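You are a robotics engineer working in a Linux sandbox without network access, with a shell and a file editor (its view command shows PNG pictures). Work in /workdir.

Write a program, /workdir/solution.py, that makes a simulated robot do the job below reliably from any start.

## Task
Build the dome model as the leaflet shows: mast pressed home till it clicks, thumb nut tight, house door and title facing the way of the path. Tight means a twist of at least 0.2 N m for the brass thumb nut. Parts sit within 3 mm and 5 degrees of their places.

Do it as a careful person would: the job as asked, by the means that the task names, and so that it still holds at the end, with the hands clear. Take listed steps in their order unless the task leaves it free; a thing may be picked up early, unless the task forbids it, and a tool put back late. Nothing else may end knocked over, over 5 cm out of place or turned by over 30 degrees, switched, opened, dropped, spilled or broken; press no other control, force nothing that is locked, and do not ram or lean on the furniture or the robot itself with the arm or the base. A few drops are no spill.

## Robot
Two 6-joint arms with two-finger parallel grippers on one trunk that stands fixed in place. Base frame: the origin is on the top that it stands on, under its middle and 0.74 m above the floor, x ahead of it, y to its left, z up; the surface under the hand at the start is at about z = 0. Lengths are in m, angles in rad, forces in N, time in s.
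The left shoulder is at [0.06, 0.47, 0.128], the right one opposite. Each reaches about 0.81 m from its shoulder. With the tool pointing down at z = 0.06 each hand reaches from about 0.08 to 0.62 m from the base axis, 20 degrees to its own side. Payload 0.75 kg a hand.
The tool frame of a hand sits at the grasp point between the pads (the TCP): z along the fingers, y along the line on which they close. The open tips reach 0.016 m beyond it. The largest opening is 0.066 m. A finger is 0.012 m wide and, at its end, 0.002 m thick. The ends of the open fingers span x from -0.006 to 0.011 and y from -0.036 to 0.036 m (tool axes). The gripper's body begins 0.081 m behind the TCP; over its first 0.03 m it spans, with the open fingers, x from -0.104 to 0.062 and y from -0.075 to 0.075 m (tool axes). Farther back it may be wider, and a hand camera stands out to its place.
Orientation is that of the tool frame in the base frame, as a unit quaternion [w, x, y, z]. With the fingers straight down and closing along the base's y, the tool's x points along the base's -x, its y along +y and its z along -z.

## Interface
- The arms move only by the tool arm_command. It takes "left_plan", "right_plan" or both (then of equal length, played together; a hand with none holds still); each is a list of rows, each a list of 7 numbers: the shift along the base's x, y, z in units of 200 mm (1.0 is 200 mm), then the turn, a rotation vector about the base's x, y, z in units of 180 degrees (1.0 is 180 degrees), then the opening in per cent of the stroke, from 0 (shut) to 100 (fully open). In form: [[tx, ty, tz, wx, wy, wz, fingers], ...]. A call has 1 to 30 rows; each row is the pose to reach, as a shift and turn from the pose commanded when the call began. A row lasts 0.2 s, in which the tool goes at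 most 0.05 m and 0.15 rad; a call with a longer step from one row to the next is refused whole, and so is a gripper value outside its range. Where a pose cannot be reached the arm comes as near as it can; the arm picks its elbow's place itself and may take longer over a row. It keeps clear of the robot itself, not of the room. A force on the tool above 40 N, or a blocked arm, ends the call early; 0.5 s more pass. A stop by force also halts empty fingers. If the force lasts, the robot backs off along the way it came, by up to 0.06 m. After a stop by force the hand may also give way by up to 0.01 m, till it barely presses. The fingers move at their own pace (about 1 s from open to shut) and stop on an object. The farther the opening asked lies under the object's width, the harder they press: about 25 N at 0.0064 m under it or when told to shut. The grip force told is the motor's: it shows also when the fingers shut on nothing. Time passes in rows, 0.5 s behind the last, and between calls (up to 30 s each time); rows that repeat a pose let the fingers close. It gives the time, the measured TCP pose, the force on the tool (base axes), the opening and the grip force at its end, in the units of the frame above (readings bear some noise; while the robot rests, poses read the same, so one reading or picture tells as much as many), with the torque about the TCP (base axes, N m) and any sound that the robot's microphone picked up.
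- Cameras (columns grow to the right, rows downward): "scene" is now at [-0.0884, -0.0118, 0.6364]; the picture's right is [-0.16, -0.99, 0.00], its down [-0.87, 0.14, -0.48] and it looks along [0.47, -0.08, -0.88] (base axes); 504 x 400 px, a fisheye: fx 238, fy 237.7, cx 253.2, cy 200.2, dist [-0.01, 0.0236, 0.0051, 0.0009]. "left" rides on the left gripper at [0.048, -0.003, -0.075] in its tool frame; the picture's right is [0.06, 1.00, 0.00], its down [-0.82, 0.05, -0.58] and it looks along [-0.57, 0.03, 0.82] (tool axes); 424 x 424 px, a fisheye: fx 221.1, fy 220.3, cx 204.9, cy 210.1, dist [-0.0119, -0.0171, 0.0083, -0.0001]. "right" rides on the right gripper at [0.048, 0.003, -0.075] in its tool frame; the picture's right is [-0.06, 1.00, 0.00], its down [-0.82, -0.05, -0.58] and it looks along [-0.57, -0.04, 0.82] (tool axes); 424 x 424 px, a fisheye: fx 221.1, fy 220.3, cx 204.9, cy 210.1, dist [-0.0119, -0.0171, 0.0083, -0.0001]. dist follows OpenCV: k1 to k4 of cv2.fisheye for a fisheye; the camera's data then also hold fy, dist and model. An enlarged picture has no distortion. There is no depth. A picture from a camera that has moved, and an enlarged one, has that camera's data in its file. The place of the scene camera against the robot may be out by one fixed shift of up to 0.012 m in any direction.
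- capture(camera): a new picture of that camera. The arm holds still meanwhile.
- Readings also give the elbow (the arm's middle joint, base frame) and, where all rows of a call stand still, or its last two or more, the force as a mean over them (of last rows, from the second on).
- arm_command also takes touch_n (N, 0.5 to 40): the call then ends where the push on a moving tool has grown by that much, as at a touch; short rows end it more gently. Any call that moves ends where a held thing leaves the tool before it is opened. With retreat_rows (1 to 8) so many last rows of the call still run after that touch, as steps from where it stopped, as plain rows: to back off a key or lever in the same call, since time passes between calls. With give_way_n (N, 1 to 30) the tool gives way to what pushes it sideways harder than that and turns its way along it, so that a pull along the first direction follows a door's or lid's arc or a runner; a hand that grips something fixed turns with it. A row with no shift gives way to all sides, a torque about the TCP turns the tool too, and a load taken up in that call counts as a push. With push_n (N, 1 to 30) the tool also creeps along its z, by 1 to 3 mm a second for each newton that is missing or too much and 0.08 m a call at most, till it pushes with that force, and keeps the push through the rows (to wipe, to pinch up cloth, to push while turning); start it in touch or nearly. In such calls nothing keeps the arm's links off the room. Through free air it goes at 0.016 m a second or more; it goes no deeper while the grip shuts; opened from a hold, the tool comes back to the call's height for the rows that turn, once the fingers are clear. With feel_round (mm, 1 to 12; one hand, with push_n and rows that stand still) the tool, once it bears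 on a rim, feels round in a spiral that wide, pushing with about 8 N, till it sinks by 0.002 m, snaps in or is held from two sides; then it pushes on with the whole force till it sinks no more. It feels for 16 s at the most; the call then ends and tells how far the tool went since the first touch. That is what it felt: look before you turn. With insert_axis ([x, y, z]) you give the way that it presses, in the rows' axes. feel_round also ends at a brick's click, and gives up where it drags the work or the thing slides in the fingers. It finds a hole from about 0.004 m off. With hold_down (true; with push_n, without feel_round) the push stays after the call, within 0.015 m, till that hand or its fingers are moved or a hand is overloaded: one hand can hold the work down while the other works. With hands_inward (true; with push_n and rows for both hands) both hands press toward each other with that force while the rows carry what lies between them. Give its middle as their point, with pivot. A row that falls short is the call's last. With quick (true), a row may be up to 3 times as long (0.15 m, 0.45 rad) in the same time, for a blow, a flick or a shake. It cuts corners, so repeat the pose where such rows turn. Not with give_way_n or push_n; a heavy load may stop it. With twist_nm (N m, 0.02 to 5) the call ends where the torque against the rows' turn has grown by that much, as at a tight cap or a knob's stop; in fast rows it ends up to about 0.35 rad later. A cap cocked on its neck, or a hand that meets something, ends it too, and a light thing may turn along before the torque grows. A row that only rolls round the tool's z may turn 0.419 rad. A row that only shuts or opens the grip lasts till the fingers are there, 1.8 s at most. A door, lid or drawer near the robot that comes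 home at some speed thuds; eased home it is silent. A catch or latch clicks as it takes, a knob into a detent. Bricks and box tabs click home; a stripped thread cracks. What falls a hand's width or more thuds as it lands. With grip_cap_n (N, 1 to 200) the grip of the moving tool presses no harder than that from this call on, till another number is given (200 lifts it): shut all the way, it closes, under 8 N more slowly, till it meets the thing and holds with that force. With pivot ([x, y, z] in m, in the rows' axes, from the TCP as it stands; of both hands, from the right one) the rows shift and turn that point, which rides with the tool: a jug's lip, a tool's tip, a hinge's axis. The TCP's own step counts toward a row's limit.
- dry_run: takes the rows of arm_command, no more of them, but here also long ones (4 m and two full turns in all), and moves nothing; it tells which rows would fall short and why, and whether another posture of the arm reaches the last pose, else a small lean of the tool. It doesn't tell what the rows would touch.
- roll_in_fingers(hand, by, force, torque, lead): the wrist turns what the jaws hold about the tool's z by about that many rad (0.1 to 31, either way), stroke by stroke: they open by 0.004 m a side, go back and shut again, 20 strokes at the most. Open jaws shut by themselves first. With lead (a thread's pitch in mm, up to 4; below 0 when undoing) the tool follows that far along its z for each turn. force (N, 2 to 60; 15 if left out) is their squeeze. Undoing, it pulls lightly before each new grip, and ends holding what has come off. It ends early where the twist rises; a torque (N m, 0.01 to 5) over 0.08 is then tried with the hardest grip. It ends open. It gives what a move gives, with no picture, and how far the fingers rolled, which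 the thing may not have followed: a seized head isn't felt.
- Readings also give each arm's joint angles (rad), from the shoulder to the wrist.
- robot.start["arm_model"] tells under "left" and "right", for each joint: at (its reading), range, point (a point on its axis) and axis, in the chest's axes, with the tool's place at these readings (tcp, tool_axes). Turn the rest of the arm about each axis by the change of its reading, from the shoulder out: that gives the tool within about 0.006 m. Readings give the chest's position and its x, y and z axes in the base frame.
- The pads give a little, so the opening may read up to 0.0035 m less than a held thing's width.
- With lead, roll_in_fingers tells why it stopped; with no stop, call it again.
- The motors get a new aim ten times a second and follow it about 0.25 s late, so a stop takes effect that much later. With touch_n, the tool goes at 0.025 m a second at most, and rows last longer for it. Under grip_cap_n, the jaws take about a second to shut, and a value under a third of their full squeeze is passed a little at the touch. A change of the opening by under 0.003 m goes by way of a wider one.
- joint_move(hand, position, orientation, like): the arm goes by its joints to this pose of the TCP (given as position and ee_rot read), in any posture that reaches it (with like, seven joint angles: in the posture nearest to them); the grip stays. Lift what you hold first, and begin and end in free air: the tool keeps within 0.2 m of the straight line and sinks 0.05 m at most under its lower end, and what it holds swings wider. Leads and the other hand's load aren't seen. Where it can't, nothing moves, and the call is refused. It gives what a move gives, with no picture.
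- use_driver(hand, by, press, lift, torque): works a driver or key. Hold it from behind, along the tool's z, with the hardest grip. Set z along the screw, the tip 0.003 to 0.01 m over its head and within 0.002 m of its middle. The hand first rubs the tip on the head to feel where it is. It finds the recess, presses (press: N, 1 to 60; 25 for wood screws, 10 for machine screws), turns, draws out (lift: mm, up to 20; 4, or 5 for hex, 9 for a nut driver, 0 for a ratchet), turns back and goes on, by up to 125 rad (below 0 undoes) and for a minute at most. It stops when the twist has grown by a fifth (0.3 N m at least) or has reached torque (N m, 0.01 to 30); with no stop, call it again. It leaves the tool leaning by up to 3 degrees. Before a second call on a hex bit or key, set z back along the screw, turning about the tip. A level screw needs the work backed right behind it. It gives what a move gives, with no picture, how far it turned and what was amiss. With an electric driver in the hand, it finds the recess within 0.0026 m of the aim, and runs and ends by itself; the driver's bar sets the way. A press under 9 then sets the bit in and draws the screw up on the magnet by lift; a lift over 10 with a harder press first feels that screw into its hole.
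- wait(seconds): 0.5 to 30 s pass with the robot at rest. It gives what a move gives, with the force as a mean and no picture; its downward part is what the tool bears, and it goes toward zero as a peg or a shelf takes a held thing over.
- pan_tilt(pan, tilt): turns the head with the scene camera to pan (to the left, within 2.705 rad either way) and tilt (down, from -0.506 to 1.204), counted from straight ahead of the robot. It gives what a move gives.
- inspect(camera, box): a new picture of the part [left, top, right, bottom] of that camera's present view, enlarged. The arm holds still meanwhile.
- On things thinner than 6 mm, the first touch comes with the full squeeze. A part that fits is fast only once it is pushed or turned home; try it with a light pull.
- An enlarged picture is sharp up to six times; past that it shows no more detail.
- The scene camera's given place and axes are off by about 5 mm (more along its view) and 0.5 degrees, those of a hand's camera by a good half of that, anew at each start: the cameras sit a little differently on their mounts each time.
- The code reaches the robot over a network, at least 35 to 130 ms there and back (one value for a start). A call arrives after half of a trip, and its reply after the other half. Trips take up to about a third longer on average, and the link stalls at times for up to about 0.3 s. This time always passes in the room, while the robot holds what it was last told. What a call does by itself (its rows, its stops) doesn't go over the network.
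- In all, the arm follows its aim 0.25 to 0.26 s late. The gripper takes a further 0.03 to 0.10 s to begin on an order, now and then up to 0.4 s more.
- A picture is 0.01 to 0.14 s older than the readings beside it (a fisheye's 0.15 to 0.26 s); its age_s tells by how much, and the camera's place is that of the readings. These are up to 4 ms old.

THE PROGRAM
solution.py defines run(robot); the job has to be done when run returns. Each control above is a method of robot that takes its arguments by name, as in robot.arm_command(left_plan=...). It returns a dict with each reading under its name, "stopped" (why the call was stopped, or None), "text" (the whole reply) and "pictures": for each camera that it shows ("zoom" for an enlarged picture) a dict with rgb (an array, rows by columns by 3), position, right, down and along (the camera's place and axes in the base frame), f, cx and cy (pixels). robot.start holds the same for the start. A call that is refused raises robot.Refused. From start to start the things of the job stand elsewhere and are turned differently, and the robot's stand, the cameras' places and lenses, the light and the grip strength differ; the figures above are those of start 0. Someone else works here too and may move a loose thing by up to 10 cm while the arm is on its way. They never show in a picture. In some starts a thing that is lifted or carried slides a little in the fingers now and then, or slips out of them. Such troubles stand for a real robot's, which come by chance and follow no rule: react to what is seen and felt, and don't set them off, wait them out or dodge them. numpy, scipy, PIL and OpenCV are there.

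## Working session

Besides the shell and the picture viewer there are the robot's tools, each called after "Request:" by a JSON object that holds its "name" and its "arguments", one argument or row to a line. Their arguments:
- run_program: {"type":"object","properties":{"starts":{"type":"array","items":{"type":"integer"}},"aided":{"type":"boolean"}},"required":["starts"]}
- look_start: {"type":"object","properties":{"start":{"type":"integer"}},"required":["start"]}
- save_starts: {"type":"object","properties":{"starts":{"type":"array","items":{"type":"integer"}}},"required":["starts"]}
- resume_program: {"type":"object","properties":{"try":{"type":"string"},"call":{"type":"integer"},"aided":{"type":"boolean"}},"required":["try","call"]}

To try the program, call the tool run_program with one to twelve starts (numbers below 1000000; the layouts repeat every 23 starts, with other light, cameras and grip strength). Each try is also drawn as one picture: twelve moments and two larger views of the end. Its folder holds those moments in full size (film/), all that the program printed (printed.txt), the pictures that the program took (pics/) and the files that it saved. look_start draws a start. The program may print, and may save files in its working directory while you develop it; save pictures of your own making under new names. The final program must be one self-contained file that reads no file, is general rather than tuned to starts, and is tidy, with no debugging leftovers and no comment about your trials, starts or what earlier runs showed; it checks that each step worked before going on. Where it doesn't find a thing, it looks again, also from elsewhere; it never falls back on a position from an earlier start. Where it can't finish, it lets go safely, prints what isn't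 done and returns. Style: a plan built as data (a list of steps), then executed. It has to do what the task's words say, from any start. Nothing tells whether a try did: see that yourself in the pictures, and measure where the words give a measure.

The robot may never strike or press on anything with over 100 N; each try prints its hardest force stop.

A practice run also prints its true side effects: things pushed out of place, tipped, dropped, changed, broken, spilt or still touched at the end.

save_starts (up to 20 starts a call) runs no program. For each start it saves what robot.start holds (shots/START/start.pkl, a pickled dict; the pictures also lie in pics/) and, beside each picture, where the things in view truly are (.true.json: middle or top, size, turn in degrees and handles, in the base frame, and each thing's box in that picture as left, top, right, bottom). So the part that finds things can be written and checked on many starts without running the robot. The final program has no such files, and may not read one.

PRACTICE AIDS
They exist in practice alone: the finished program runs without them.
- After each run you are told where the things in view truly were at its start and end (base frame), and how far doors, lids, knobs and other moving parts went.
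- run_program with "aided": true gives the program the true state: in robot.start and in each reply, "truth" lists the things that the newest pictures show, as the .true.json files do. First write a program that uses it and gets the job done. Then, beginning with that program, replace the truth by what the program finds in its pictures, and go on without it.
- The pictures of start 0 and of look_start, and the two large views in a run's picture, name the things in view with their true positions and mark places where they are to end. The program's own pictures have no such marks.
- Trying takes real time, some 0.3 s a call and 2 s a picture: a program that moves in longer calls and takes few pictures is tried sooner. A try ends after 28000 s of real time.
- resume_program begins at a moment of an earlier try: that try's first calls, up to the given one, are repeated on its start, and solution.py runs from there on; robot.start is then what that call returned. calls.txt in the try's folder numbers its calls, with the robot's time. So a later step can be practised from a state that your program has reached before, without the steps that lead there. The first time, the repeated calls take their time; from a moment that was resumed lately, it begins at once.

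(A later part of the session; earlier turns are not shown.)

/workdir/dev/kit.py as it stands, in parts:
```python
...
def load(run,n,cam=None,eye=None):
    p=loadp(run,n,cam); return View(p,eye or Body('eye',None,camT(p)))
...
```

Request:
{"name": "run_program", "arguments": {
  "starts": [56,32,49,64,34,36,38,41,47,48,53,66],
  "aided": true
}}

```text
start 56: the program ran to its end; ended at 1885 s after 1658 calls; force stops 0; side effects: none; picture: runs/036_start56/film.png
truly, at the start (base frame, m): site board middle [0.249, 0.025, 0.018], turned 169.0 degrees; plywood rib middle [0.262, 0.265, 0.074], turned -91.0 degrees; plywood rib middle [0.296, 0.264, 0.074], turned -91.0 degrees; plywood rib middle [0.33, 0.263, 0.074], turned -91.0 degrees; plywood rib middle [0.364, 0.263, 0.074], turned -91.0 degrees; plywood rib middle [0.398, 0.262, 0.074], turned -91.0 degrees; plywood rib middle [0.432, 0.261, 0.074], turned -91.0 degrees; plywood rib middle [0.466, 0.26, 0.074], turned -91.0 degrees; plywood rib middle [0.5, 0.26, 0.074], turned -91.0 degrees; green model tree middle [0.409, 0.469, 0.038], turned 92.0 degrees; green model tree middle [0.172, 0.383, 0.038], turned 93.0 degrees; red model tree middle [0.504, 0.368, 0.047], turned -64.0 degrees; title plate middle [0.287, 0.378, 0.026], turned -86.0 degrees; model house middle [0.08, -0.246, 0.023], turned -19.0 degrees; crown hub middle [0.23, -0.196, 0.009], turned 141.0 degrees; clamp disc middle [0.202, -0.365, 0.004], turned -24.0 degrees
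truly, at the end (base frame, m): site board middle [0.249, 0.025, 0.018], turned 169.0 degrees; plywood rib middle [0.262, -0.036, 0.085], turned -78.0 degrees; plywood rib middle [0.302, -0.009, 0.085], turned -33.0 degrees; plywood rib middle [0.215, -0.028, 0.085], turned -123.0 degrees; plywood rib middle [0.311, 0.038, 0.085], turned 12.0 degrees; plywood rib middle [0.187, 0.012, 0.085], turned -168.0 degrees; plywood rib middle [0.283, 0.078, 0.085], turned 57.0 degrees; plywood rib middle [0.196, 0.059, 0.085], turned 147.0 degrees; plywood rib middle [0.236, 0.087, 0.085], turned 102.0 degrees; green model tree middle [0.105, -0.061, 0.058], turned 59.0 degrees; green model tree middle [0.353, -0.106, 0.058], turned 100.0 degrees; red model tree middle [0.394, 0.111, 0.058], turned -20.0 degrees; title plate middle [0.165, 0.162, 0.037], turned 169.0 degrees; model house middle [0.258, 0.075, 0.043], turned 169.0 degrees; crown hub middle [0.249, 0.025, 0.142], turned 170.0 degrees; clamp disc middle [0.249, 0.024, 0.155], turned -143.0 degrees
The dome model is built.

start 32: the program ran to its end; ended at 1805 s after 1635 calls; force stops 0; side effects: none; picture: runs/036_start32/film.png
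truly, at the start (base frame, m): site board middle [0.267, 0.01, 0.018], turned -178.0 degrees; plywood rib middle [0.24, 0.255, 0.074], turned -85.0 degrees; plywood rib middle [0.274, 0.258, 0.074], turned -85.0 degrees; plywood rib middle [0.308, 0.261, 0.074], turned -85.0 degrees; plywood rib middle [0.342, 0.264, 0.074], turned -85.0 degrees; plywood rib middle [0.376, 0.266, 0.074], turned -85.0 degrees; plywood rib middle [0.409, 0.269, 0.074], turned -85.0 degrees; plywood rib middle [0.443, 0.272, 0.074], turned -85.0 degrees; plywood rib middle [0.477, 0.275, 0.074], turned -85.0 degrees; green model tree middle [0.195, 0.404, 0.017], turned 67.0 degrees; green model tree middle [0.216, 0.491, 0.038], turned -57.0 degrees; red model tree middle [0.48, 0.456, 0.038], turned 101.0 degrees; title plate middle [0.25, 0.385, 0.026], turned -90.0 degrees; model house middle [0.124, -0.21, 0.023], turned 92.0 degrees; crown hub middle [0.215, -0.207, 0.009], turned 108.0 degrees; clamp disc middle [0.294, -0.255, 0.004], turned -174.0 degrees
truly, at the end (base frame, m): site board middle [0.267, 0.01, 0.018], turned -178.0 degrees; plywood rib middle [0.293, -0.047, 0.085], turned -66.0 degrees; plywood rib middle [0.246, -0.049, 0.085], turned -111.0 degrees; plywood rib middle [0.326, -0.012, 0.085], turned -20.0 degrees; plywood rib middle [0.21, -0.016, 0.085], turned -156.0 degrees; plywood rib middle [0.325, 0.036, 0.085], turned 24.0 degrees; plywood rib middle [0.208, 0.032, 0.085], turned 159.0 degrees; plywood rib middle [0.29, 0.069, 0.085], turned 69.0 degrees; plywood rib middle [0.241, 0.067, 0.085], turned 114.0 degrees; green model tree middle [0.397, -0.097, 0.058], turned -169.0 degrees; green model tree middle [0.145, -0.105, 0.058], turned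 72.0 degrees; red model tree middle [0.39, 0.125, 0.058], turned 72.0 degrees; title plate middle [0.155, 0.126, 0.037], turned -178.0 degrees; model house middle [0.265, 0.06, 0.043], turned -178.0 degrees; crown hub middle [0.268, 0.01, 0.142], turned 92.0 degrees; clamp disc middle [0.267, 0.01, 0.155], turned -83.0 degrees
The dome model is built.

start 49: the program ran to its end; ended at 1843 s after 1640 calls; force stops 0; side effects: none; picture: runs/036_start49/film.png
truly, at the start (base frame, m): site board middle [0.234, 0.013, 0.018], turned -95.0 degrees; plywood rib middle [0.249, 0.257, 0.074], turned -91.0 degrees; plywood rib middle [0.283, 0.256, 0.074], turned -91.0 degrees; plywood rib middle [0.317, 0.255, 0.074], turned -91.0 degrees; plywood rib middle [0.351, 0.255, 0.074], turned -91.0 degrees; plywood rib middle [0.385, 0.254, 0.074], turned -91.0 degrees; plywood rib middle [0.419, 0.253, 0.074], turned -91.0 degrees; plywood rib middle [0.453, 0.252, 0.074], turned -91.0 degrees; plywood rib middle [0.487, 0.251, 0.074], turned -91.0 degrees; green model tree middle [0.414, 0.449, 0.038], turned -179.0 degrees; green model tree middle [0.547, 0.354, 0.038], turned -110.0 degrees; red model tree middle [0.36, 0.359, 0.047], turned 179.0 degrees; title plate middle [0.239, 0.372, 0.026], turned -89.0 degrees; model house middle [0.235, -0.401, 0.023], turned -166.0 degrees; crown hub middle [0.236, -0.491, 0.009], turned -17.0 degrees; clamp disc middle [0.082, -0.203, 0.004], turned 158.0 degrees
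truly, at the end (base frame, m): site board middle [0.233, 0.013, 0.018], turned -95.0 degrees; plywood rib middle [0.252, -0.047, 0.085], turned -73.0 degrees; plywood rib middle [0.289, -0.017, 0.085], turned -27.0 degrees; plywood rib middle [0.204, -0.043, 0.085], turned -118.0 degrees; plywood rib middle [0.293, 0.032, 0.085], turned 18.0 degrees; plywood rib middle [0.173, -0.006, 0.085], turned -163.0 degrees; plywood rib middle [0.263, 0.069, 0.085], turned 62.0 degrees; plywood rib middle [0.177, 0.042, 0.085], turned 152.0 degrees; plywood rib middle [0.214, 0.073, 0.085], turned 107.0 degrees; green model tree middle [0.332, -0.122, 0.058], turned 114.0 degrees; green model tree middle [0.355, 0.128, 0.058], turned -166.0 degrees; red model tree middle [0.134, 0.148, 0.058], turned -165.0 degrees; title plate middle [0.104, -0.083, 0.037], turned -95.0 degrees; model house middle [0.184, 0.018, 0.043], turned -95.0 degrees; crown hub middle [0.234, 0.013, 0.142], turned 175.0 degrees; clamp disc middle [0.233, 0.014, 0.155], turned 133.0 degrees
The dome model is built.

start 64: the program ran to its end; ended at 2277 s after 2100 calls; force stops 0; side effects: none; picture: runs/036_start64/film.png
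truly, at the start (base frame, m): site board middle [0.299, -0.001, 0.018], turned -90.0 degrees; plywood rib middle [0.208, 0.276, 0.074], turned -100.0 degrees; plywood rib middle [0.241, 0.27, 0.074], turned -100.0 degrees; plywood rib middle [0.275, 0.264, 0.074], turned -100.0 degrees; plywood rib middle [0.308, 0.258, 0.074], turned -100.0 degrees; plywood rib middle [0.342, 0.252, 0.074], turned -100.0 degrees; plywood rib middle [0.375, 0.245, 0.074], turned -100.0 degrees; plywood rib middle [0.408, 0.239, 0.074], turned -100.0 degrees; plywood rib middle [0.442, 0.233, 0.074], turned -100.0 degrees; green model tree middle [0.542, 0.302, 0.038], turned -74.0 degrees; green model tree middle [0.443, 0.457, 0.038], turned 92.0 degrees; red model tree middle [0.541, 0.437, 0.038], turned -4.0 degrees; title plate middle [0.241, 0.386, 0.026], turned -90.0 degrees; model house middle [0.211, -0.369, 0.023], turned -174.0 degrees; crown hub middle [0.491, -0.074, 0.009], turned 180.0 degrees; clamp disc middle [0.116, -0.229, 0.004], turned -140.0 degrees
truly, at the end (base frame, m): site board middle [0.282, -0.018, 0.018], turned -91.0 degrees; plywood rib middle [0.305, -0.076, 0.085], turned -69.0 degrees; plywood rib middle [0.34, -0.043, 0.085], turned -23.0 degrees; plywood rib middle [0.257, -0.076, 0.085], turned -114.0 degrees; plywood rib middle [0.34, 0.005, 0.085], turned 21.0 degrees; plywood rib middle [0.223, -0.041, 0.085], turned -159.0 degrees; plywood rib middle [0.307, 0.04, 0.085], turned 66.0 degrees; plywood rib middle [0.224, 0.007, 0.085], turned 156.0 degrees; plywood rib middle [0.259, 0.041, 0.085], turned 111.0 degrees; green model tree middle [0.396, 0.105, 0.058], turned -81.0 degrees; green model tree middle [0.391, -0.146,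 0.058], turned -41.0 degrees; red model tree middle [0.173, 0.11, 0.058], turned -81.0 degrees; title plate middle [0.16, -0.123, 0.037], turned -91.0 degrees; model house middle [0.232, -0.016, 0.043], turned -91.0 degrees; crown hub middle [0.282, -0.018, 0.142], turned -90.0 degrees; clamp disc middle [0.282, -0.018, 0.155], turned 138.0 degrees
The dome model is built.

start 34: the program ran to its end; ended at 1944 s after 1703 calls; force stops 0; side effects: none; picture: runs/036_start34/film.png
truly, at the start (base frame, m): site board middle [0.32, -0.076, 0.018], turned 176.0 degrees; plywood rib middle [0.245, 0.163, 0.074], turned -80.0 degrees; plywood rib middle [0.278, 0.169, 0.074], turned -80.0 degrees; plywood rib middle [0.312, 0.175, 0.074], turned -80.0 degrees; plywood rib middle [0.345, 0.181, 0.074], turned -80.0 degrees; plywood rib middle [0.379, 0.187, 0.074], turned -80.0 degrees; plywood rib middle [0.412, 0.193, 0.074], turned -80.0 degrees; plywood rib middle [0.445, 0.199, 0.074], turned -80.0 degrees; plywood rib middle [0.479, 0.205, 0.074], turned -80.0 degrees; green model tree middle [0.209, 0.342, 0.038], turned 44.0 degrees; green model tree middle [0.301, 0.421, 0.038], turned 85.0 degrees; red model tree middle [0.531, 0.398, 0.038], turned 46.0 degrees; title plate middle [0.297, 0.317, 0.026], turned -89.0 degrees; model house middle [0.299, -0.344, 0.023], turned -92.0 degrees; crown hub middle [0.335, -0.533, 0.009], turned 45.0 degrees; clamp disc middle [0.258, -0.421, 0.004], turned -107.0 degrees
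truly, at the end (base frame, m): site board middle [0.32, -0.076, 0.018], turned 176.0 degrees; plywood rib middle [0.34, -0.135, 0.085], turned -72.0 degrees; plywood rib middle [0.376, -0.104, 0.085], turned -27.0 degrees; plywood rib middle [0.292, -0.132, 0.085], turned -117.0 degrees; plywood rib middle [0.38, -0.056, 0.085], turned 18.0 degrees; plywood rib middle [0.26, -0.096, 0.085], turned -162.0 degrees; plywood rib middle [0.348, -0.02, 0.085], turned 63.0 degrees; plywood rib middle [0.263, -0.048, 0.085], turned 153.0 degrees; plywood rib middle [0.3, -0.016, 0.085], turned 108.0 degrees; green model tree middle [0.437, -0.196, 0.058], turned -95.0 degrees; green model tree middle [0.186, -0.178, 0.058], turned -15.0 degrees; red model tree middle [0.454, 0.026, 0.058], turned 6.0 degrees; title plate middle [0.22, 0.052, 0.037], turned 176.0 degrees; model house middle [0.323, -0.025, 0.043], turned 176.0 degrees; crown hub middle [0.32, -0.076, 0.142], turned 177.0 degrees; clamp disc middle [0.319, -0.076, 0.155], turned -32.0 degrees
The dome model is built.

start 36: the program ran to its end; ended at 1789 s after 1644 calls; force stops 0; side effects: none; picture: runs/036_start36/film.png
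truly, at the start (base frame, m): site board middle [0.297, -0.057, 0.018], turned -90.0 degrees; plywood rib middle [0.275, 0.221, 0.074], turned -95.0 degrees; plywood rib middle [0.309, 0.218, 0.074], turned -95.0 degrees; plywood rib middle [0.342, 0.215, 0.074], turned -95.0 degrees; plywood rib middle [0.376, 0.212, 0.074], turned -95.0 degrees; plywood rib middle [0.41, 0.208, 0.074], turned -95.0 degrees; plywood rib middle [0.444, 0.205, 0.074], turned -95.0 degrees; plywood rib middle [0.478, 0.202, 0.074], turned -95.0 degrees; plywood rib middle [0.512, 0.199, 0.074], turned -95.0 degrees; green model tree middle [0.163, 0.148, 0.038], turned 95.0 degrees; green model tree middle [0.147, 0.31, 0.038], turned 119.0 degrees; red model tree middle [0.492, 0.411, 0.038], turned -18.0 degrees; title plate middle [0.255, 0.336, 0.026], turned -91.0 degrees; model house middle [0.201, -0.48, 0.023], turned -31.0 degrees; crown hub middle [0.138, -0.269, 0.009], turned 114.0 degrees; clamp disc middle [0.279, -0.425, 0.004], turned -167.0 degrees
truly, at the end (base frame, m): site board middle [0.297, -0.057, 0.018], turned -90.0 degrees; plywood rib middle [0.321, -0.115, 0.085], turned -67.0 degrees; plywood rib middle [0.355, -0.081, 0.085], turned -22.0 degrees; plywood rib middle [0.273, -0.116, 0.085], turned -112.0 degrees; plywood rib middle [0.355, -0.033, 0.085], turned 23.0 degrees; plywood rib middle [0.239, -0.082, 0.085], turned -158.0 degrees; plywood rib middle [0.321, 0.001, 0.085], turned 68.0 degrees; plywood rib middle [0.238, -0.034, 0.085], turned 157.0 degrees; plywood rib middle [0.272, 0.001, 0.085], turned 113.0 degrees; green model tree middle [0.409, -0.182, 0.058], turned 41.0 degrees; green model tree middle [0.407, 0.069, 0.058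], turned 121.0 degrees; red model tree middle [0.186, 0.068, 0.058], turned -80.0 degrees; title plate middle [0.177, -0.165, 0.037], turned -90.0 degrees; model house middle [0.246, -0.057, 0.043], turned -90.0 degrees; crown hub middle [0.297, -0.058, 0.142], turned -179.0 degrees; clamp disc middle [0.296, -0.058, 0.155], turned -120.0 degrees
The dome model is built.

start 38: the program ran to its end; ended at 1823 s after 1586 calls; force stops 0; side effects: none; picture: runs/036_start38/film.png
truly, at the start (base frame, m): site board middle [0.239, 0.015, 0.018], turned -93.0 degrees; plywood rib middle [0.177, 0.259, 0.074], turned -92.0 degrees; plywood rib middle [0.211, 0.258, 0.074], turned -92.0 degrees; plywood rib middle [0.245, 0.257, 0.074], turned -92.0 degrees; plywood rib middle [0.279, 0.256, 0.074], turned -92.0 degrees; plywood rib middle [0.313, 0.254, 0.074], turned -92.0 degrees; plywood rib middle [0.347, 0.253, 0.074], turned -92.0 degrees; plywood rib middle [0.381, 0.252, 0.074], turned -92.0 degrees; plywood rib middle [0.414, 0.251, 0.074], turned -92.0 degrees; green model tree middle [0.443, 0.372, 0.047], turned 49.0 degrees; green model tree middle [0.454, 0.04, 0.038], turned 54.0 degrees; red model tree middle [0.245, 0.521, 0.038], turned -70.0 degrees; title plate middle [0.267, 0.387, 0.026], turned -86.0 degrees; model house middle [0.337, -0.425, 0.023], turned 37.0 degrees; crown hub middle [0.239, -0.357, 0.009], turned -8.0 degrees; clamp disc middle [0.213, -0.23, 0.004], turned 7.0 degrees
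truly, at the end (base frame, m): site board middle [0.239, 0.015, 0.018], turned -93.0 degrees; plywood rib middle [0.26, -0.044, 0.085], turned -70.0 degrees; plywood rib middle [0.296, -0.012, 0.085], turned -25.0 degrees; plywood rib middle [0.213, -0.042, 0.085], turned -115.0 degrees; plywood rib middle [0.299, 0.036, 0.085], turned 20.0 degrees; plywood rib middle [0.18, -0.007, 0.085], turned -160.0 degrees; plywood rib middle [0.266, 0.072, 0.085], turned 65.0 degrees; plywood rib middle [0.182, 0.042, 0.085], turned 155.0 degrees; plywood rib middle [0.218, 0.074, 0.085], turned 110.0 degrees; green model tree middle [0.356, 0.135, 0.058], turned -3.0 degrees; green model tree middle [0.345, -0.115, 0.058], turned 78.0 degrees; red model tree middle [0.133, 0.146, 0.058], turned -163.0 degrees; title plate middle [0.114, -0.087, 0.037], turned -93.0 degrees; model house middle [0.189, 0.017, 0.043], turned -92.0 degrees; crown hub middle [0.239, 0.015, 0.142], turned 88.0 degrees; clamp disc middle [0.239, 0.014, 0.155], turned 65.0 degrees
The dome model is built.

start 41: the program ran to its end; ended at 2354 s after 2056 calls; force stops 0; side effects: none; picture: runs/036_start41/film.png
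truly, at the start (base frame, m): site board middle [0.299, -0.001, 0.018], turned -90.0 degrees; plywood rib middle [0.208, 0.276, 0.074], turned -100.0 degrees; plywood rib middle [0.241, 0.27, 0.074], turned -100.0 degrees; plywood rib middle [0.275, 0.264, 0.074], turned -100.0 degrees; plywood rib middle [0.308, 0.258, 0.074], turned -100.0 degrees; plywood rib middle [0.342, 0.252, 0.074], turned -100.0 degrees; plywood rib middle [0.375, 0.245, 0.074], turned -100.0 degrees; plywood rib middle [0.408, 0.239, 0.074], turned -100.0 degrees; plywood rib middle [0.442, 0.233, 0.074], turned -100.0 degrees; green model tree middle [0.542, 0.302, 0.038], turned -74.0 degrees; green model tree middle [0.443, 0.457, 0.038], turned 92.0 degrees; red model tree middle [0.541, 0.437, 0.038], turned -4.0 degrees; title plate middle [0.241, 0.386, 0.026], turned -90.0 degrees; model house middle [0.211, -0.369, 0.023], turned -174.0 degrees; crown hub middle [0.491, -0.074, 0.009], turned 180.0 degrees; clamp disc middle [0.116, -0.229, 0.004], turned -140.0 degrees
truly, at the end (base frame, m): site board middle [0.292, -0.009, 0.018], turned -90.0 degrees; plywood rib middle [0.316, -0.068, 0.085], turned -68.0 degrees; plywood rib middle [0.35, -0.034, 0.085], turned -23.0 degrees; plywood rib middle [0.268, -0.067, 0.085], turned -113.0 degrees; plywood rib middle [0.35, 0.014, 0.085], turned 22.0 degrees; plywood rib middle [0.234, -0.033, 0.085], turned -158.0 degrees; plywood rib middle [0.317, 0.049, 0.085], turned 67.0 degrees; plywood rib middle [0.234, 0.015, 0.085], turned 157.0 degrees; plywood rib middle [0.269, 0.049, 0.085], turned 112.0 degrees; green model tree middle [0.404, 0.115, 0.058], turned -80.0 degrees; green model tree middle [0.403, -0.136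, 0.058], turned -41.0 degrees; red model tree middle [0.182, 0.117, 0.058], turned -81.0 degrees; title plate middle [0.171, -0.116, 0.037], turned -90.0 degrees; model house middle [0.243, -0.008, 0.043], turned -91.0 degrees; crown hub middle [0.292, -0.009, 0.142], turned -90.0 degrees; clamp disc middle [0.293, -0.009, 0.155], turned -173.0 degrees
The dome model is built.

start 47: the program ran to its end; ended at 1964 s after 1771 calls; force stops 0; side effects: none; picture: runs/036_start47/film.png
truly, at the start (base frame, m): site board middle [0.235, -0.112, 0.018], turned -177.0 degrees; plywood rib middle [0.187, 0.218, 0.074], turned -81.0 degrees; plywood rib middle [0.221, 0.223, 0.074], turned -81.0 degrees; plywood rib middle [0.254, 0.229, 0.074], turned -81.0 degrees; plywood rib middle [0.288, 0.234, 0.074], turned -81.0 degrees; plywood rib middle [0.321, 0.24, 0.074], turned -81.0 degrees; plywood rib middle [0.355, 0.245, 0.074], turned -81.0 degrees; plywood rib middle [0.388, 0.251, 0.074], turned -81.0 degrees; plywood rib middle [0.422, 0.256, 0.074], turned -81.0 degrees; green model tree middle [0.507, 0.382, 0.038], turned -148.0 degrees; green model tree middle [0.394, 0.454, 0.038], turned -3.0 degrees; red model tree middle [0.486, 0.448, 0.038], turned 53.0 degrees; title plate middle [0.185, 0.382, 0.026], turned -94.0 degrees; model house middle [0.439, -0.19, 0.023], turned 98.0 degrees; crown hub middle [0.226, -0.356, 0.009], turned 162.0 degrees; clamp disc middle [0.225, -0.439, 0.004], turned 10.0 degrees
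truly, at the end (base frame, m): site board middle [0.235, -0.112, 0.018], turned -177.0 degrees; plywood rib middle [0.262, -0.169, 0.085], turned -65.0 degrees; plywood rib middle [0.214, -0.171, 0.085], turned -110.0 degrees; plywood rib middle [0.294, -0.134, 0.085], turned -20.0 degrees; plywood rib middle [0.178, -0.139, 0.085], turned -155.0 degrees; plywood rib middle [0.292, -0.085, 0.085], turned 25.0 degrees; plywood rib middle [0.176, -0.091, 0.085], turned 159.0 degrees; plywood rib middle [0.257, -0.053, 0.085], turned 70.0 degrees; plywood rib middle [0.208, -0.055, 0.085], turned 115.0 degrees; green model tree middle [0.366, -0.217, 0.058], turned 112.0 degrees; green model tree middle [0.114, -0.229, 0.058], turned -127.0 degrees; red model tree middle [0.356, 0.004, 0.058], turned 10.0 degrees; title plate middle [0.122, 0.003, 0.037], turned -177.0 degrees; model house middle [0.233, -0.062, 0.043], turned -177.0 degrees; crown hub middle [0.235, -0.112, 0.142], turned -176.0 degrees; clamp disc middle [0.235, -0.113, 0.155], turned 44.0 degrees
The dome model is built.

start 48: the program ran to its end; ended at 1898 s after 1599 calls; force stops 0; side effects: none; picture: runs/036_start48/film.png
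truly, at the start (base frame, m): site board middle [0.284, -0.035, 0.018], turned 176.0 degrees; plywood rib middle [0.201, 0.206, 0.074], turned -90.0 degrees; plywood rib middle [0.235, 0.207, 0.074], turned -90.0 degrees; plywood rib middle [0.269, 0.207, 0.074], turned -90.0 degrees; plywood rib middle [0.303, 0.207, 0.074], turned -90.0 degrees; plywood rib middle [0.337, 0.207, 0.074], turned -90.0 degrees; plywood rib middle [0.371, 0.207, 0.074], turned -90.0 degrees; plywood rib middle [0.405, 0.207, 0.074], turned -90.0 degrees; plywood rib middle [0.439, 0.207, 0.074], turned -90.0 degrees; green model tree middle [0.078, 0.077, 0.038], turned -6.0 degrees; green model tree middle [0.273, 0.435, 0.038], turned -101.0 degrees; red model tree middle [0.508, 0.199, 0.038], turned -9.0 degrees; title plate middle [0.196, 0.329, 0.026], turned -86.0 degrees; model house middle [0.124, -0.295, 0.023], turned -64.0 degrees; crown hub middle [0.198, -0.246, 0.009], turned -89.0 degrees; clamp disc middle [0.248, -0.539, 0.004], turned 143.0 degrees
truly, at the end (base frame, m): site board middle [0.284, -0.036, 0.018], turned 176.0 degrees; plywood rib middle [0.305, -0.095, 0.085], turned -71.0 degrees; plywood rib middle [0.341, -0.063, 0.085], turned -26.0 degrees; plywood rib middle [0.257, -0.092, 0.085], turned -117.0 degrees; plywood rib middle [0.344, -0.015, 0.085], turned 19.0 degrees; plywood rib middle [0.225, -0.056, 0.085], turned -162.0 degrees; plywood rib middle [0.312, 0.021, 0.085], turned 64.0 degrees; plywood rib middle [0.227, -0.008, 0.085], turned 153.0 degrees; plywood rib middle [0.263, 0.024, 0.085], turned 109.0 degrees; green model tree middle [0.403, -0.154, 0.058], turned -53.0 degrees; green model tree middle [0.151, -0.139, 0.058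], turned -174.0 degrees; red model tree middle [0.417, 0.067, 0.058], turned -54.0 degrees; title plate middle [0.184, 0.091, 0.037], turned 176.0 degrees; model house middle [0.287, 0.014, 0.043], turned 176.0 degrees; crown hub middle [0.284, -0.036, 0.142], turned -92.0 degrees; clamp disc middle [0.284, -0.035, 0.155], turned -100.0 degrees
The dome model is built.

start 53: the program ran to its end; ended at 1842 s after 1625 calls; force stops 0; side effects: none; picture: runs/036_start53/film.png
truly, at the start (base frame, m): site board middle [0.268, 0.003, 0.018], turned -90.0 degrees; plywood rib middle [0.233, 0.263, 0.074], turned -95.0 degrees; plywood rib middle [0.267, 0.261, 0.074], turned -95.0 degrees; plywood rib middle [0.301, 0.258, 0.074], turned -95.0 degrees; plywood rib middle [0.335, 0.255, 0.074], turned -95.0 degrees; plywood rib middle [0.369, 0.252, 0.074], turned -95.0 degrees; plywood rib middle [0.402, 0.249, 0.074], turned -95.0 degrees; plywood rib middle [0.436, 0.246, 0.074], turned -95.0 degrees; plywood rib middle [0.47, 0.244, 0.074], turned -95.0 degrees; green model tree middle [0.043, 0.081, 0.038], turned 60.0 degrees; green model tree middle [0.312, 0.491, 0.038], turned 105.0 degrees; red model tree middle [0.555, 0.414, 0.038], turned 129.0 degrees; title plate middle [0.243, 0.378, 0.026], turned -87.0 degrees; model house middle [0.476, -0.023, 0.023], turned 7.0 degrees; crown hub middle [0.243, -0.525, 0.009], turned -64.0 degrees; clamp disc middle [0.225, -0.263, 0.004], turned 151.0 degrees
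truly, at the end (base frame, m): site board middle [0.268, 0.003, 0.018], turned -90.0 degrees; plywood rib middle [0.292, -0.055, 0.085], turned -67.0 degrees; plywood rib middle [0.326, -0.021, 0.085], turned -22.0 degrees; plywood rib middle [0.244, -0.055, 0.085], turned -112.0 degrees; plywood rib middle [0.326, 0.027, 0.085], turned 23.0 degrees; plywood rib middle [0.21, -0.022, 0.085], turned -157.0 degrees; plywood rib middle [0.292, 0.061, 0.085], turned 68.0 degrees; plywood rib middle [0.209, 0.026, 0.085], turned 158.0 degrees; plywood rib middle [0.243, 0.061, 0.085], turned 113.0 degrees; green model tree middle [0.379, -0.123, 0.058], turned -80.0 degrees; green model tree middle [0.379, 0.129, 0.058], turned 41.0 degrees; red model tree middle [0.156, 0.129, 0.058], turned 81.0 degrees; title plate middle [0.149, -0.105, 0.037], turned -90.0 degrees; model house middle [0.218, 0.003, 0.043], turned -90.0 degrees; crown hub middle [0.268, 0.003, 0.142], turned -90.0 degrees; clamp disc middle [0.268, 0.002, 0.155], turned 157.0 degrees
The dome model is built.

start 66: the program ran to its end; ended at 1928 s after 1781 calls; force stops 0; side effects: none; picture: runs/036_start66/film.png
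truly, at the start (base frame, m): site board middle [0.345, -0.049, 0.018], turned -88.0 degrees; plywood rib middle [0.239, 0.195, 0.074], turned -89.0 degrees; plywood rib middle [0.273, 0.195, 0.074], turned -89.0 degrees; plywood rib middle [0.307, 0.196, 0.074], turned -89.0 degrees; plywood rib middle [0.341, 0.197, 0.074], turned -89.0 degrees; plywood rib middle [0.375, 0.198, 0.074], turned -89.0 degrees; plywood rib middle [0.408, 0.198, 0.074], turned -89.0 degrees; plywood rib middle [0.442, 0.199, 0.074], turned -89.0 degrees; plywood rib middle [0.476, 0.2, 0.074], turned -89.0 degrees; green model tree middle [0.382, 0.425, 0.038], turned -5.0 degrees; green model tree middle [0.166, 0.227, 0.038], turned -9.0 degrees; red model tree middle [0.209, 0.351, 0.038], turned 22.0 degrees; title plate middle [0.297, 0.328, 0.026], turned -95.0 degrees; model house middle [0.237, -0.266, 0.023], turned -56.0 degrees; crown hub middle [0.241, -0.514, 0.009], turned 157.0 degrees; clamp disc middle [0.331, -0.571, 0.004], turned -120.0 degrees
truly, at the end (base frame, m): site board middle [0.345, -0.05, 0.018], turned -88.0 degrees; plywood rib middle [0.367, 0.01, 0.085], turned 70.0 degrees; plywood rib middle [0.371, -0.107, 0.085], turned -65.0 degrees; plywood rib middle [0.404, -0.071, 0.085], turned -20.0 degrees; plywood rib middle [0.323, -0.109, 0.085], turned -110.0 degrees; plywood rib middle [0.402, -0.023, 0.085], turned 25.0 degrees; plywood rib middle [0.288, -0.076, 0.085], turned -155.0 degrees; plywood rib middle [0.286, -0.028, 0.085], turned 160.0 degrees; plywood rib middle [0.318, 0.007, 0.085], turned 115.0 degrees; green model tree middle [0.451, 0.081, 0.058], turned -39.0 degrees; green model tree middle [0.462, -0.171, 0.058],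 turned -37.0 degrees; red model tree middle [0.229, 0.071, 0.058], turned 3.0 degrees; title plate middle [0.23, -0.162, 0.037], turned -87.0 degrees; model house middle [0.296, -0.051, 0.043], turned -88.0 degrees; crown hub middle [0.345, -0.05, 0.142], turned -177.0 degrees; clamp disc middle [0.345, -0.049, 0.155], turned -18.0 degrees
The dome model is built.
```

```bash
cd /workdir; for s in 56 32 49 64 34 36 38 41 47 48 53 66; do echo "== $s: wrings $(grep -c ' wring' runs/036_start$s/trace.txt) grip $(python - <<E
import pickle
L=pickle.load(open('runs/036_start$s/log.pkl','rb'))[0]
print(max(r.get('right_grip_force',0) for _,_,_,r in L), max(r.get('left_grip_force',0) for _,_,_,r in L))
E
)"; grep -E "TROUBLE|heard|proof" runs/036_start$s/trace.txt | cut -c1-110 | sed 's/(right hand): the torque grew.*//;s/(left hand): the torque grew.*//' | grep -v ">> arm_command stopped"; grep " wring" runs/036_start$s/trace.txt | tail -3 | cut -c1-150 | tr -s ' '; done
```

```text
== 56: wrings 10 grip 22.8 22.7
[136 219s]    >> arm_command heard: snap
[1183 1374s] proof stopped in row 6 
[1242 1439s] proof stopped in row 6 
[1123 1307s] wring 0.08 [ 5. 2.5 3.5 4.5 2.5 2.5 2.5 6.5 2.5 0.5 2.5 5.5 12.5 13.5 14.5 0.5 16.5 21.5 12.5]
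[1155 1345s] wring 0.08 [ 21.5 3. 17. 19. 13. 11. 11. ]
[1215 1410s] wring 0.08 [ 19. 2. 16. 17. 17. 10. 11.]
== 32: wrings 11 grip 22.9 22.9
[123 198s]    >> arm_command heard: snap
[144 220s] TROUBLE the hub is not where it was
[1111 1277s] proof stopped in row 11 
[1169 1336s] proof None
[1228 1394s] proof stopped in row 3 
[1084 1250s] wring 0.03 [ 21. 16. 8. 5. 20. 27. 19.]
[1142 1309s] wring 0.04 [ 27. 20. 16. 8. 13. 21. 20.]
[1201 1370s] wring 0.04 [ 21. 21. 16. 8. 10. 17. 24.]
== 49: wrings 10 grip 29.8 29.9
[143 219s]    >> arm_command heard: snap
[703 831s] TROUBLE the disc is not where it was
[1158 1346s] proof stopped in row 6 
[1219 1412s] proof stopped in row 8 
[1098 1283s] wring 0.06 [ 8. 4. 4. 5. 5. 4. 3. 6. 4. 2. 1. 11. 12. 11. 18. 23. 24. 23.]
[1131 1320s] wring 0.06 [ 24. 18. 26. 34. 27. 6. 16.]
[1190 1380s] wring 0.06 [ 34. 11. 14. 28. 34. 28. 15.]
== 64: wrings 10 grip 23.9 23.7
[44 106s] TROUBLE the house faces the other way
[194 246s] TROUBLE the mast does not go in
[263 311s] TROUBLE the mast does not go in
[327 374s] TROUBLE the mast does not go in
[393 428s] TROUBLE the mast does not go in
[458 482s] TROUBLE the mast does not go in
[636 673s]    >> arm_command heard: snap
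[1222 1316s] TROUBLE no grasp takes the nut to its place
[1649 1810s] proof stopped in row 3 
[1707 1869s] proof stopped in row 4 
[1589 1745s] wring 0.07 [ 8. 5. 0. 0. 2. 2. 2. 2. 1. 3. 4. 3. 5. 1. 10. 13. 16. 17. 13. 3. 13. 16.]
[1622 1784s] wring 0.07 [ 17. 14. 17. 8. 3. 16. 22.]
[1680 1843s] wring 0.07 [ 22. 26. 26. 20. 9. 14. 15.]
== 34: wrings 10 grip 33.9 33.9
[35 104s] TROUBLE the house faces the other way
[181 264s]    >> arm_command heard: snap
[1263 1476s] proof stopped in row 4 
[1322 1537s] proof stopped in row 5 
[1204 1413s] wring 0.05 [ 6. 6. 2. 1. 2. 1. 2. 7. 5. 4. 7. 1. 3. 3. 6. 11. 5. 15. 19. 20. 14. 26.]
[1236 1450s] wring 0.05 [ 26. 32. 32. 30. 9. 17. 25.]
[1296 1511s] wring 0.05 [ 32. 13. 28. 38. 28. 20. 18.]
== 36: wrings 10 grip 23.7 23.9
[129 203s]    >> arm_command heard: snap
[1251 1410s] proof stopped in row 8 
[1307 1466s] proof stopped in row 11 
[1190 1348s] wring 0.06 [ 7. 0.5 2.5 3.5 3.5 3.5 4.5 2.5 0.5 0.5 2.5 5.5 12.5 10.5 12.5 15.5 16.5 6.5 10.5]
[1224 1385s] wring 0.06 [ 16.5 3. 12. 11. 22. 15. 12. ]
[1282 1442s] wring 0.06 [ 22. 12. 6. 13. 22. 26. 22.]
== 38: wrings 10 grip 29.8 29.7
[126 208s]    >> arm_command heard: snap
[676 846s] TROUBLE the disc is not where it was
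[1190 1415s] proof stopped in row 6 
[1248 1475s] proof stopped in row 7 
[1129 1346s] wring 0.06 [ 7. 1.5 1.5 2.5 1.5 1.5 1.5 2.5 2.5 3.5 0.5 1.5 4.5 0.5 2.5 3.5 1.5 6.5 3.5]
[1163 1386s] wring 0.08 [ 6.5 9. 18. 18. 22. 19. 0. 12. 12. ]
[1221 1449s] wring 0.08 [ 22. 7. 6. 25. 23. 24. 7.]
== 41: wrings 17 grip 21.8 21.8
[43 106s] TROUBLE the house faces the other way
[165 229s]    >> arm_command heard: snap
[755 900s] TROUBLE no grasp takes the nut to its place
[802 947s] TROUBLE the left arm was stopped: stopped in row 1 (left hand): the held thing left the tool; the c
[1183 1404s] proof None
[1242 1467s] proof stopped in row 9 
[1298 1527s] proof None
[1356 1591s] proof None
[1414 1656s] proof None
[1473 1719s] proof None
[1532 1786s] proof None
[1591 1851s] proof None
[1648 1912s] proof stopped in row 4 
[1505 1756s] wring 0.07 [ 22. 20. 15. 13. 9. 15. 26.]
[1563 1820s] wring 0.07 [ 26. 32. 19. 16. 10. 5. 23.]
[1622 1885s] wring 0.07 [ 32. 14. 23. 19. 19. 9. 5.]
== 47: wrings 10 grip 34.2 34.0
[123 190s]    >> arm_command heard: snap
[1204 1375s] proof stopped in row 3 
[1262 1431s] proof stopped in row 3 
[1146 1315s] wring 0.06 [ 7. 2. 2. 1. 1. 0. 1. 2. 2. 3. 1. 1. 4. 7. 3. 10. 19. 23. 31. 29. 8. 22.]
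[1177 1350s] wring 0.06 [ 31. 13. 16. 26. 30. 33. 27.]
[1234 1406s] wring 0.06 [ 33. 24. 17. 4. 24. 30. 22.]
== 48: wrings 10 grip 33.7 33.8
[124 204s]    >> arm_command heard: snap
[1192 1463s] proof stopped in row 8 
[1251 1526s] proof stopped in row 9 
[1133 1398s] wring 0.08 [ 4. 1.5 5.5 0.5 1.5 3.5 0.5 0.5 1.5 6.5 2.5 2.5 7.5 5.5 17.5 15.5 21.5 19.5 12.5 9.5 24.5
[1165 1436s] wring 0.07 [ 24.5 7. 24. 25. 32. 20. 16. ]
[1223 1498s] wring 0.07 [ 32. 22. 12. 5. 31. 23. 20.]
== 53: wrings 10 grip 30.7 30.9
[128 206s]    >> arm_command heard: snap
[1145 1346s] proof stopped in row 4 
[1205 1409s] proof stopped in row 5 
[1351 1558s] TROUBLE no clear way for the left arm
[1085 1280s] wring 0.06 [ 7. 3. 4. 5. 5. 7. 3. 5. 6. 5. 1. 6. 7. 15. 14. 21. 25. 30. 21. 21.]
[1118 1320s] wring 0.06 [ 30. 22. 30. 25. 8. 19. 19.]
[1177 1380s] wring 0.06 [ 30. 8. 26. 26. 26. 17. 22.]
== 66: wrings 10 grip 29.9 29.7
[34 100s] TROUBLE the house faces the other way
[146 205s]    >> arm_command heard: snap
[250 314s]    >> arm_command heard: thud | stopped in row 4 (right hand): the held thing left the tool; the co
[250 314s] TROUBLE the right arm was stopped: stopped in row 4 (right hand): the held thing left the tool; the
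[269 318s] TROUBLE no grasp takes the rib 1 to its place
[1347 1498s] proof stopped in row 3 
[1405 1552s] proof stopped in row 3 
[1521 1662s] TROUBLE no clear way for the right arm
[1529 1662s] TROUBLE no clear way for the right arm
[1537 1662s] TROUBLE no clear way for the right arm
[1287 1435s] wring 0.06 [ 9. 4.5 0.5 0.5 1.5 6.5 0.5 2.5 3.5 5.5 1.5 3.5 4.5 4.5 9.5 17.5 20.5 14.5 16.5 17.5 9.5
[1320 1472s] wring 0.05 [ 20.5 18. 17. 11. 5. 21. 20. ]
[1378 1529s] wring 0.06 [ 21. 27. 25. 6. 14. 20. 29.]
```

View /workdir/runs/036_start41/film.png

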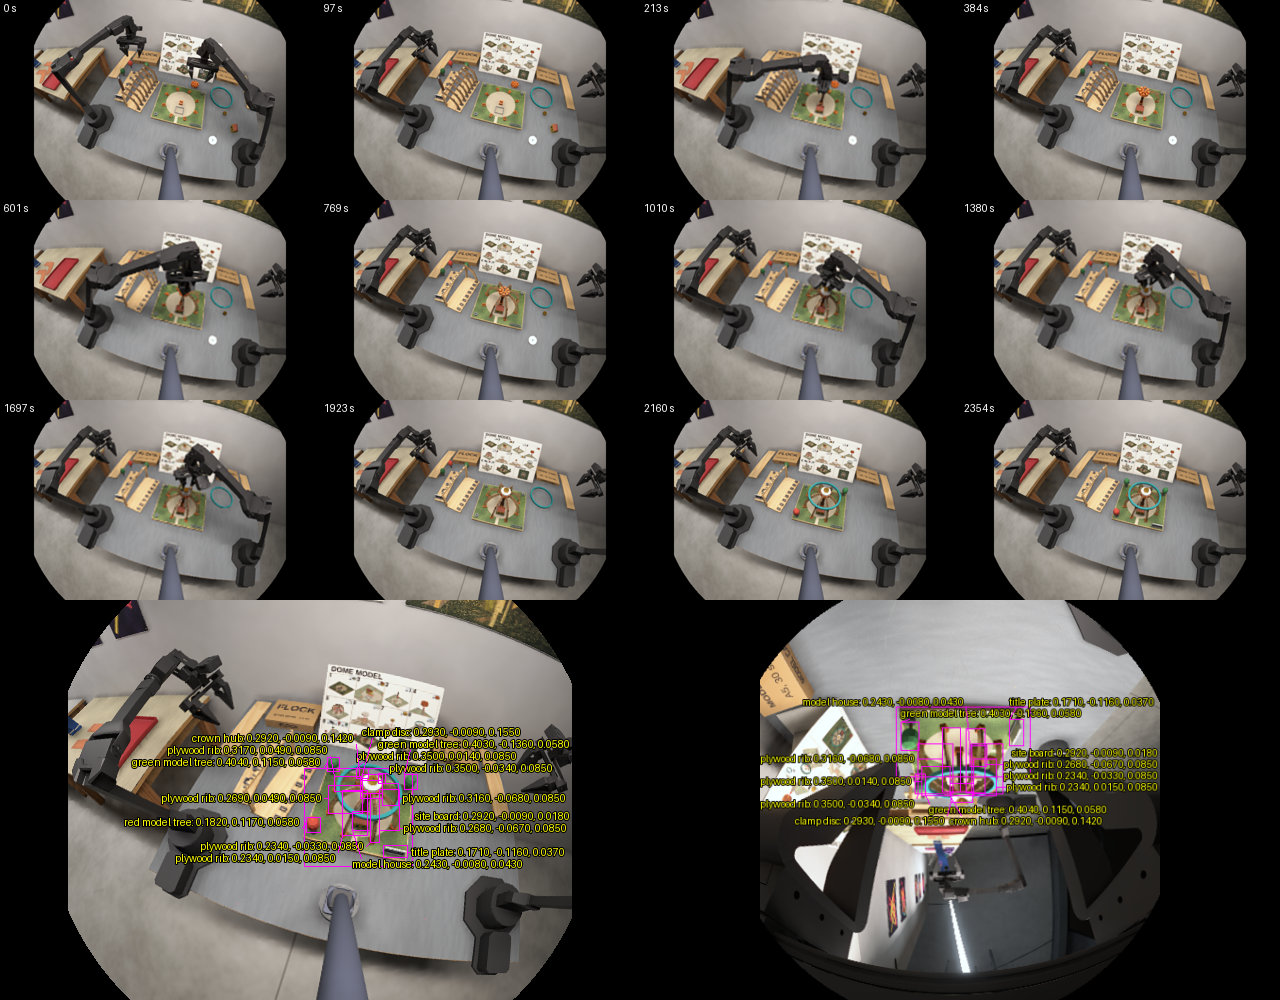

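```bash
cd /workdir/dev; python tr.py 36:64 135 200 | cut -c1-260 | grep -v " leg "; grep -E "lowered|plan|check" ../runs/036_start64/trace.txt | head -50 | cut -c1-150
```

```text
== 036_start64
 C2>-0.2/0.8 shut12.9 L3.7T L1.7T L1.7 L0.6 C18>13.1/1.2 lower(0.6,z12.8,1.9d) L4.1T L4.4 L0.9 L1.2 L0.4 C20>13.5/1.5 lower(2.3,z13.3,2.4d) L1.1T L5.2 L0.7 L1.8 L1.3 L0.7 C19>15.8/1.1 lower(0.8,z15.0,2.8d) |194 TROUBLE the mast does not go in
[39 13s] plan house 0.29 [(0, 'r', 85, 20), (1, 'r', 85, 20)]
[66 110s] plan house 0.26 [(0, 'r', 115, 0), (1, 'r', 115, 0)]
[87 134s] plan house 0.01 [(0, 'r', 152, 0), (1, 'r', 152, 0)]
[107 149s] lowered house -0.0 [-0.7 -0.2 -0.2  0.4]
[113 156s] check house [-0.6 -0.2 -0.   0.5]
[117 162s] plan mast 0.08 [(0, 'l', 3, 10), (1, 'l', 3, 10)]
[138 184s] plan mast 0.04 [(0, 'l', 176, 11), (1, 'l', 176, 11)]
[159 206s] lowered mast 13.1 [-0.1 -0.6 12.8  1.9]
[176 224s] lowered mast 13.5 [-1.6 -1.6 13.3  2.4]
[193 244s] lowered mast 15.8 [-0.6 -0.6 15.   2.8]
[209 253s] plan mast 0.07 [(0, 'l', 176, 35), (1, 'l', 176, 12)]
[229 275s] lowered mast 15.2 [ 0.2 -1.2 14.7  1.9]
[245 291s] lowered mast 15.3 [ 0.  -1.  15.4  2.5]
[262 309s] lowered mast 15.7 [ 1.1 -1.3 15.2  2.8]
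[279 320s] plan mast 0.1 [(0, 'l', 176, 35), (1, 'l', 176, 16)]
[299 344s] lowered mast 19.8 [  0.8   0.2  21.    1.4]
[312 357s] lowered mast 21.4 [-0.4 -0.7 21.6  1.5]
[326 371s] lowered mast 19.9 [ 0.4 -0.6 21.3  1.6]
[343 381s] plan mast 2.22 [(0, 'l', 176, 35), (2, 'l', 176, 19), (2, 'l', 3, 10), (1, 'l', 3, 10)]
[361 396s] lowered mast 16.2 [  0.5   1.7  16.    1.5]
[377 412s] lowered mast 14.1 [  0.9   2.2  13.4   2. ]
[392 425s] lowered mast 13.0 [  1.    2.9  13.4   1.8]
[408 434s] plan mast 2.44 [(0, 'l', 176, 35), (2, 'l', 176, 27), (2, 'l', 3, 10), (1, 'l', 3, 10)]
[427 453s] lowered mast 13.1 [  2.1   2.7  13.1   1.9]
[442 466s] lowered mast 13.6 [  2.1   1.5  13.4   1.1]
[457 479s] lowered mast 13.3 [  1.7   0.8  13.    1.1]
[460 484s] plan mast 0.29 [(0, 'l', 176, 28), (1, 'l', 176, 29)]
[479 501s] lowered mast 13.7 [  2.1   0.8  13.7   0.8]
[494 514s] lowered mast 13.4 [  1.2   2.9  13.6   2. ]
[510 529s] lowered mast 13.5 [  1.2   2.3  13.9   2.2]
[536 543s] plan mast 6.48 [(0, 'l', 27, 18), (29, 'l', 27, 0), (29, 'l', 19, 30), (1, 'l', 19, 60)]
[558 579s] plan mast 6.46 [(0, 'l', 176, 18), (29, 'l', 176, 0), (29, 'l', 19, 30), (1, 'l', 19, 60)]
[581 607s] lowered mast -3.2 [-0.8 -1.9  1.8  1. ]
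[587 613s] check mast [-0.6 -1.5  1.1  0.7]
[590 619s] plan mast 2.71 [(0, 'l', 19, 30), (1, 'l', 19, 60)]
[611 642s] plan mast 1.43 [(0, 'l', 176, 30), (1, 'l', 176, 60)]
[639 673s] lowered mast -0.1 [ 0.2 -0.1 -0.2  1.5]
[646 680s] check mast [ 0.  -0.1 -0.   0.1]
[649 685s] plan hub 0.37 [(0, 'r', 80, 10), (1, 'r', 80, 10)]
[670 710s] plan hub 0.04 [(0, 'r', 152, 11), (1, 'r', 152, 11)]
[702 739s] lowered hub -0.1 [-0.6 -0.2  0.2  0.7]
[708 745s] check hub [-0.  -0.4  0.1  0.2]
[713 752s] plan rib 1 1.22 [(0, 'l', 42, 20), (1, 'l', 42, 20)]
[733 771s] plan rib 1 0.32 [(0, 'l', 412, 20), (1, 'l', 412, 20)]
[760 803s] lowered rib 1 -0.3 [ 0.4 -0.9 -0.4  0.7]
[766 810s] check rib 1 [ 0.4 -0.6 -0.5  0.7]
[770 817s] plan rib 2 1.33 [(0, 'l', 42, 20), (1, 'l', 42, 20)]
[789 835s] plan rib 2 0.44 [(0, 'l', 412, 20), (1, 'l', 412, 20)]
[814 861s] lowered rib 2 -0.6 [-0.3 -0.2 -0.8  1. ]
[820 867s] check rib 2 [-0.4 -0.2 -0.5  1.1]
```

```bash
cd /workdir/dev; awk -F'[][ ]' '$2>=136 && $2<=177' ../runs/036_start64/trace.txt | grep -v " leg " | cut -c1-300; python sh.py 36:64 600 f145 f159
```

```text
[136 180s]    creep -0.2 [ 0.4 -0.7  0.1] 0.5 [-1.1, -1.2, 1.8]
[136 180s] near mast [-0.5  0.8 -0.3 -0.4 -0.7 -0.4]
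[137 182s] shut mast 12.9 [0]
[138 184s] plan mast 0.04 [(0, 'l', 176, 11), (1, 'l', 176, 11)]
[144 192s]   fit [142, 143, 144]  mast:0.87 board:0.93 rack:0.85 | left hand[ 0.1 3.3 -0.5 -0.1 0.2 -0.1] right hand[-1.  0. -0.1 0.  0.1 0.1] mast[ 0.1 -0.2 0.2 0.2 -0.2 2. ] board[-0.1 -0. -0.1 0.  0.  0. ]
[148 193s]   fit [146, 147, 148]  mast:0.82 board:0.93 rack:0.86 | left hand[-0.1 -0.  0.2 -0. -0.  0. ] right hand[ 0.1 -0.1 -0.5 0. -0.  0. ] mast[ 0.1 -0.3 -0.2 -0.2 -0.1 1.6] board[-0.2 0.3 -0. -0. -0. -0. ]
[148 193s]    line 9.5 [-3.2  1.9 -0. ] [ 0.2  0.1 -1.9] T
[149 196s]    line -3.8 [-0.2 -1.7  0. ] [-0.5 -0.3 -1.4] T
[150 199s]    line -0.1 [-1.6  0.7 -0. ] [ 0.   0.  -0.4] 
[151 202s]    line 0.1 [ 0.3  0.5 -0. ] [ 0.1 -0.  -0.1] 
[152 202s]    creep 18.0 [ 0.9 -0.4  0. ] 0.0 [5.0, -7.9, 0.4]
[153 203s]    creep 16.9 [ 0.7  0.3  0. ] 1.9 [3.4, -5.8, 1.2]
[154 204s]    creep 14.2 [ 0.7  0.3  0. ] 1.8 [3.5, -6.2, 1.0]
[155 205s]    creep 13.1 [ 0.5  0.5 -0. ] 3.4 [4.0, -5.7, 3.2]
[156 206s]    creep 13.1 [ 0.2  1.2 -0. ] 5.6 [3.6, -5.1, 5.0]
[159 206s]   fit [157, 158, 159]  mast:0.80 board:0.92 rack:0.86 | left hand[ 0.2 -0.1 0.2 -0.  0.1 0. ] right hand[-0.2 0.2 0. -0.  0.1 0. ] mast[ 0.7 -1.6 -0. -0.9 -0.5 1.5] board[ 0. -0. -0. -0. 0. -0.]
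[159 206s] lowered mast 13.1 [-0.1 -0.6 12.8  1.9]
[164 209s]   fit [162, 163, 164]  mast:0.84 board:0.92 rack:0.85 | left hand[-0.3 -0.2 0.1 -0.2 -0. -0. ] right hand[ 0. -0.2 -0.2 -0. -0.  0. ] mast[-0.5 0.1 0.3 0.1 0.3 2.4] board[-0.  0.1 -0. -0. -0. -0. ]
[164 209s]    line 15.3 [ 0.2  4.1 -0. ] [ 0.9  0.6 -2.8] T
[165 212s]    line 11.7 [-4.4  0.1 -0. ] [ 0.9  0.5  0.1] 
[166 215s]    line -4.1 [-0.  -0.9  0. ] [ 0.6  0.4  0.1] 
[167 217s]    line 1.8 [ 1.1  0.4  0. ] [ 0.7  0.3  0.1] 
[168 220s]    line -0.1 [-0.   0.4 -0. ] [ 0.8  0.4  0.1] 
[169 221s]    creep 20.4 [-0.2  1.2 -0. ] 1.5 [2.1, -3.4, 1.2]
[170 222s]    creep 17.2 [ 0.2  0.   0. ] 1.0 [1.8, -2.5, 0.9]
[171 222s]    creep 14.1 [ 0.6  0.2  0. ] 0.7 [2.7, -3.8, 3.5]
[172 223s]    creep 13.6 [ 0.5  0.7 -0. ] 3.1 [3.0, -3.7, 6.7]
[173 224s]    creep 13.5 [ 0.7  1.3 -0. ] 5.4 [2.2, -3.6, 8.2]
[176 224s]   fit [174, 175, 176]  mast:0.77 board:0.93 rack:0.86 | left hand[ 0.3 -0.3 0.2 -0.1 0.1 0. ] right hand[ 0.3 -0. -0.3 0. -0. -0. ] mast[ 0.6 -2.2 0.1 -1.2 -0.5 2.2] board[-0. -0.1 -0. -0. -0.  0. ]
[176 224s] lowered mast 13.5 [-1.6 -1.6 13.3  2.4]Traceback (most recent call last):
  File "/workdir/dev/sh.py", line 26, in <module>
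    n,_,k=a[1:].partition('.'); f=[f for f in logof(d)[1] if int(n) in f['ns']][-1]; b,vs=restore(d,f)
                                  ~~~~~~~~~~~~~~~~~~~~~~~~~~~~~~~~~~~~~~~~~~~~~^^^^
IndexError: list index out of range
```

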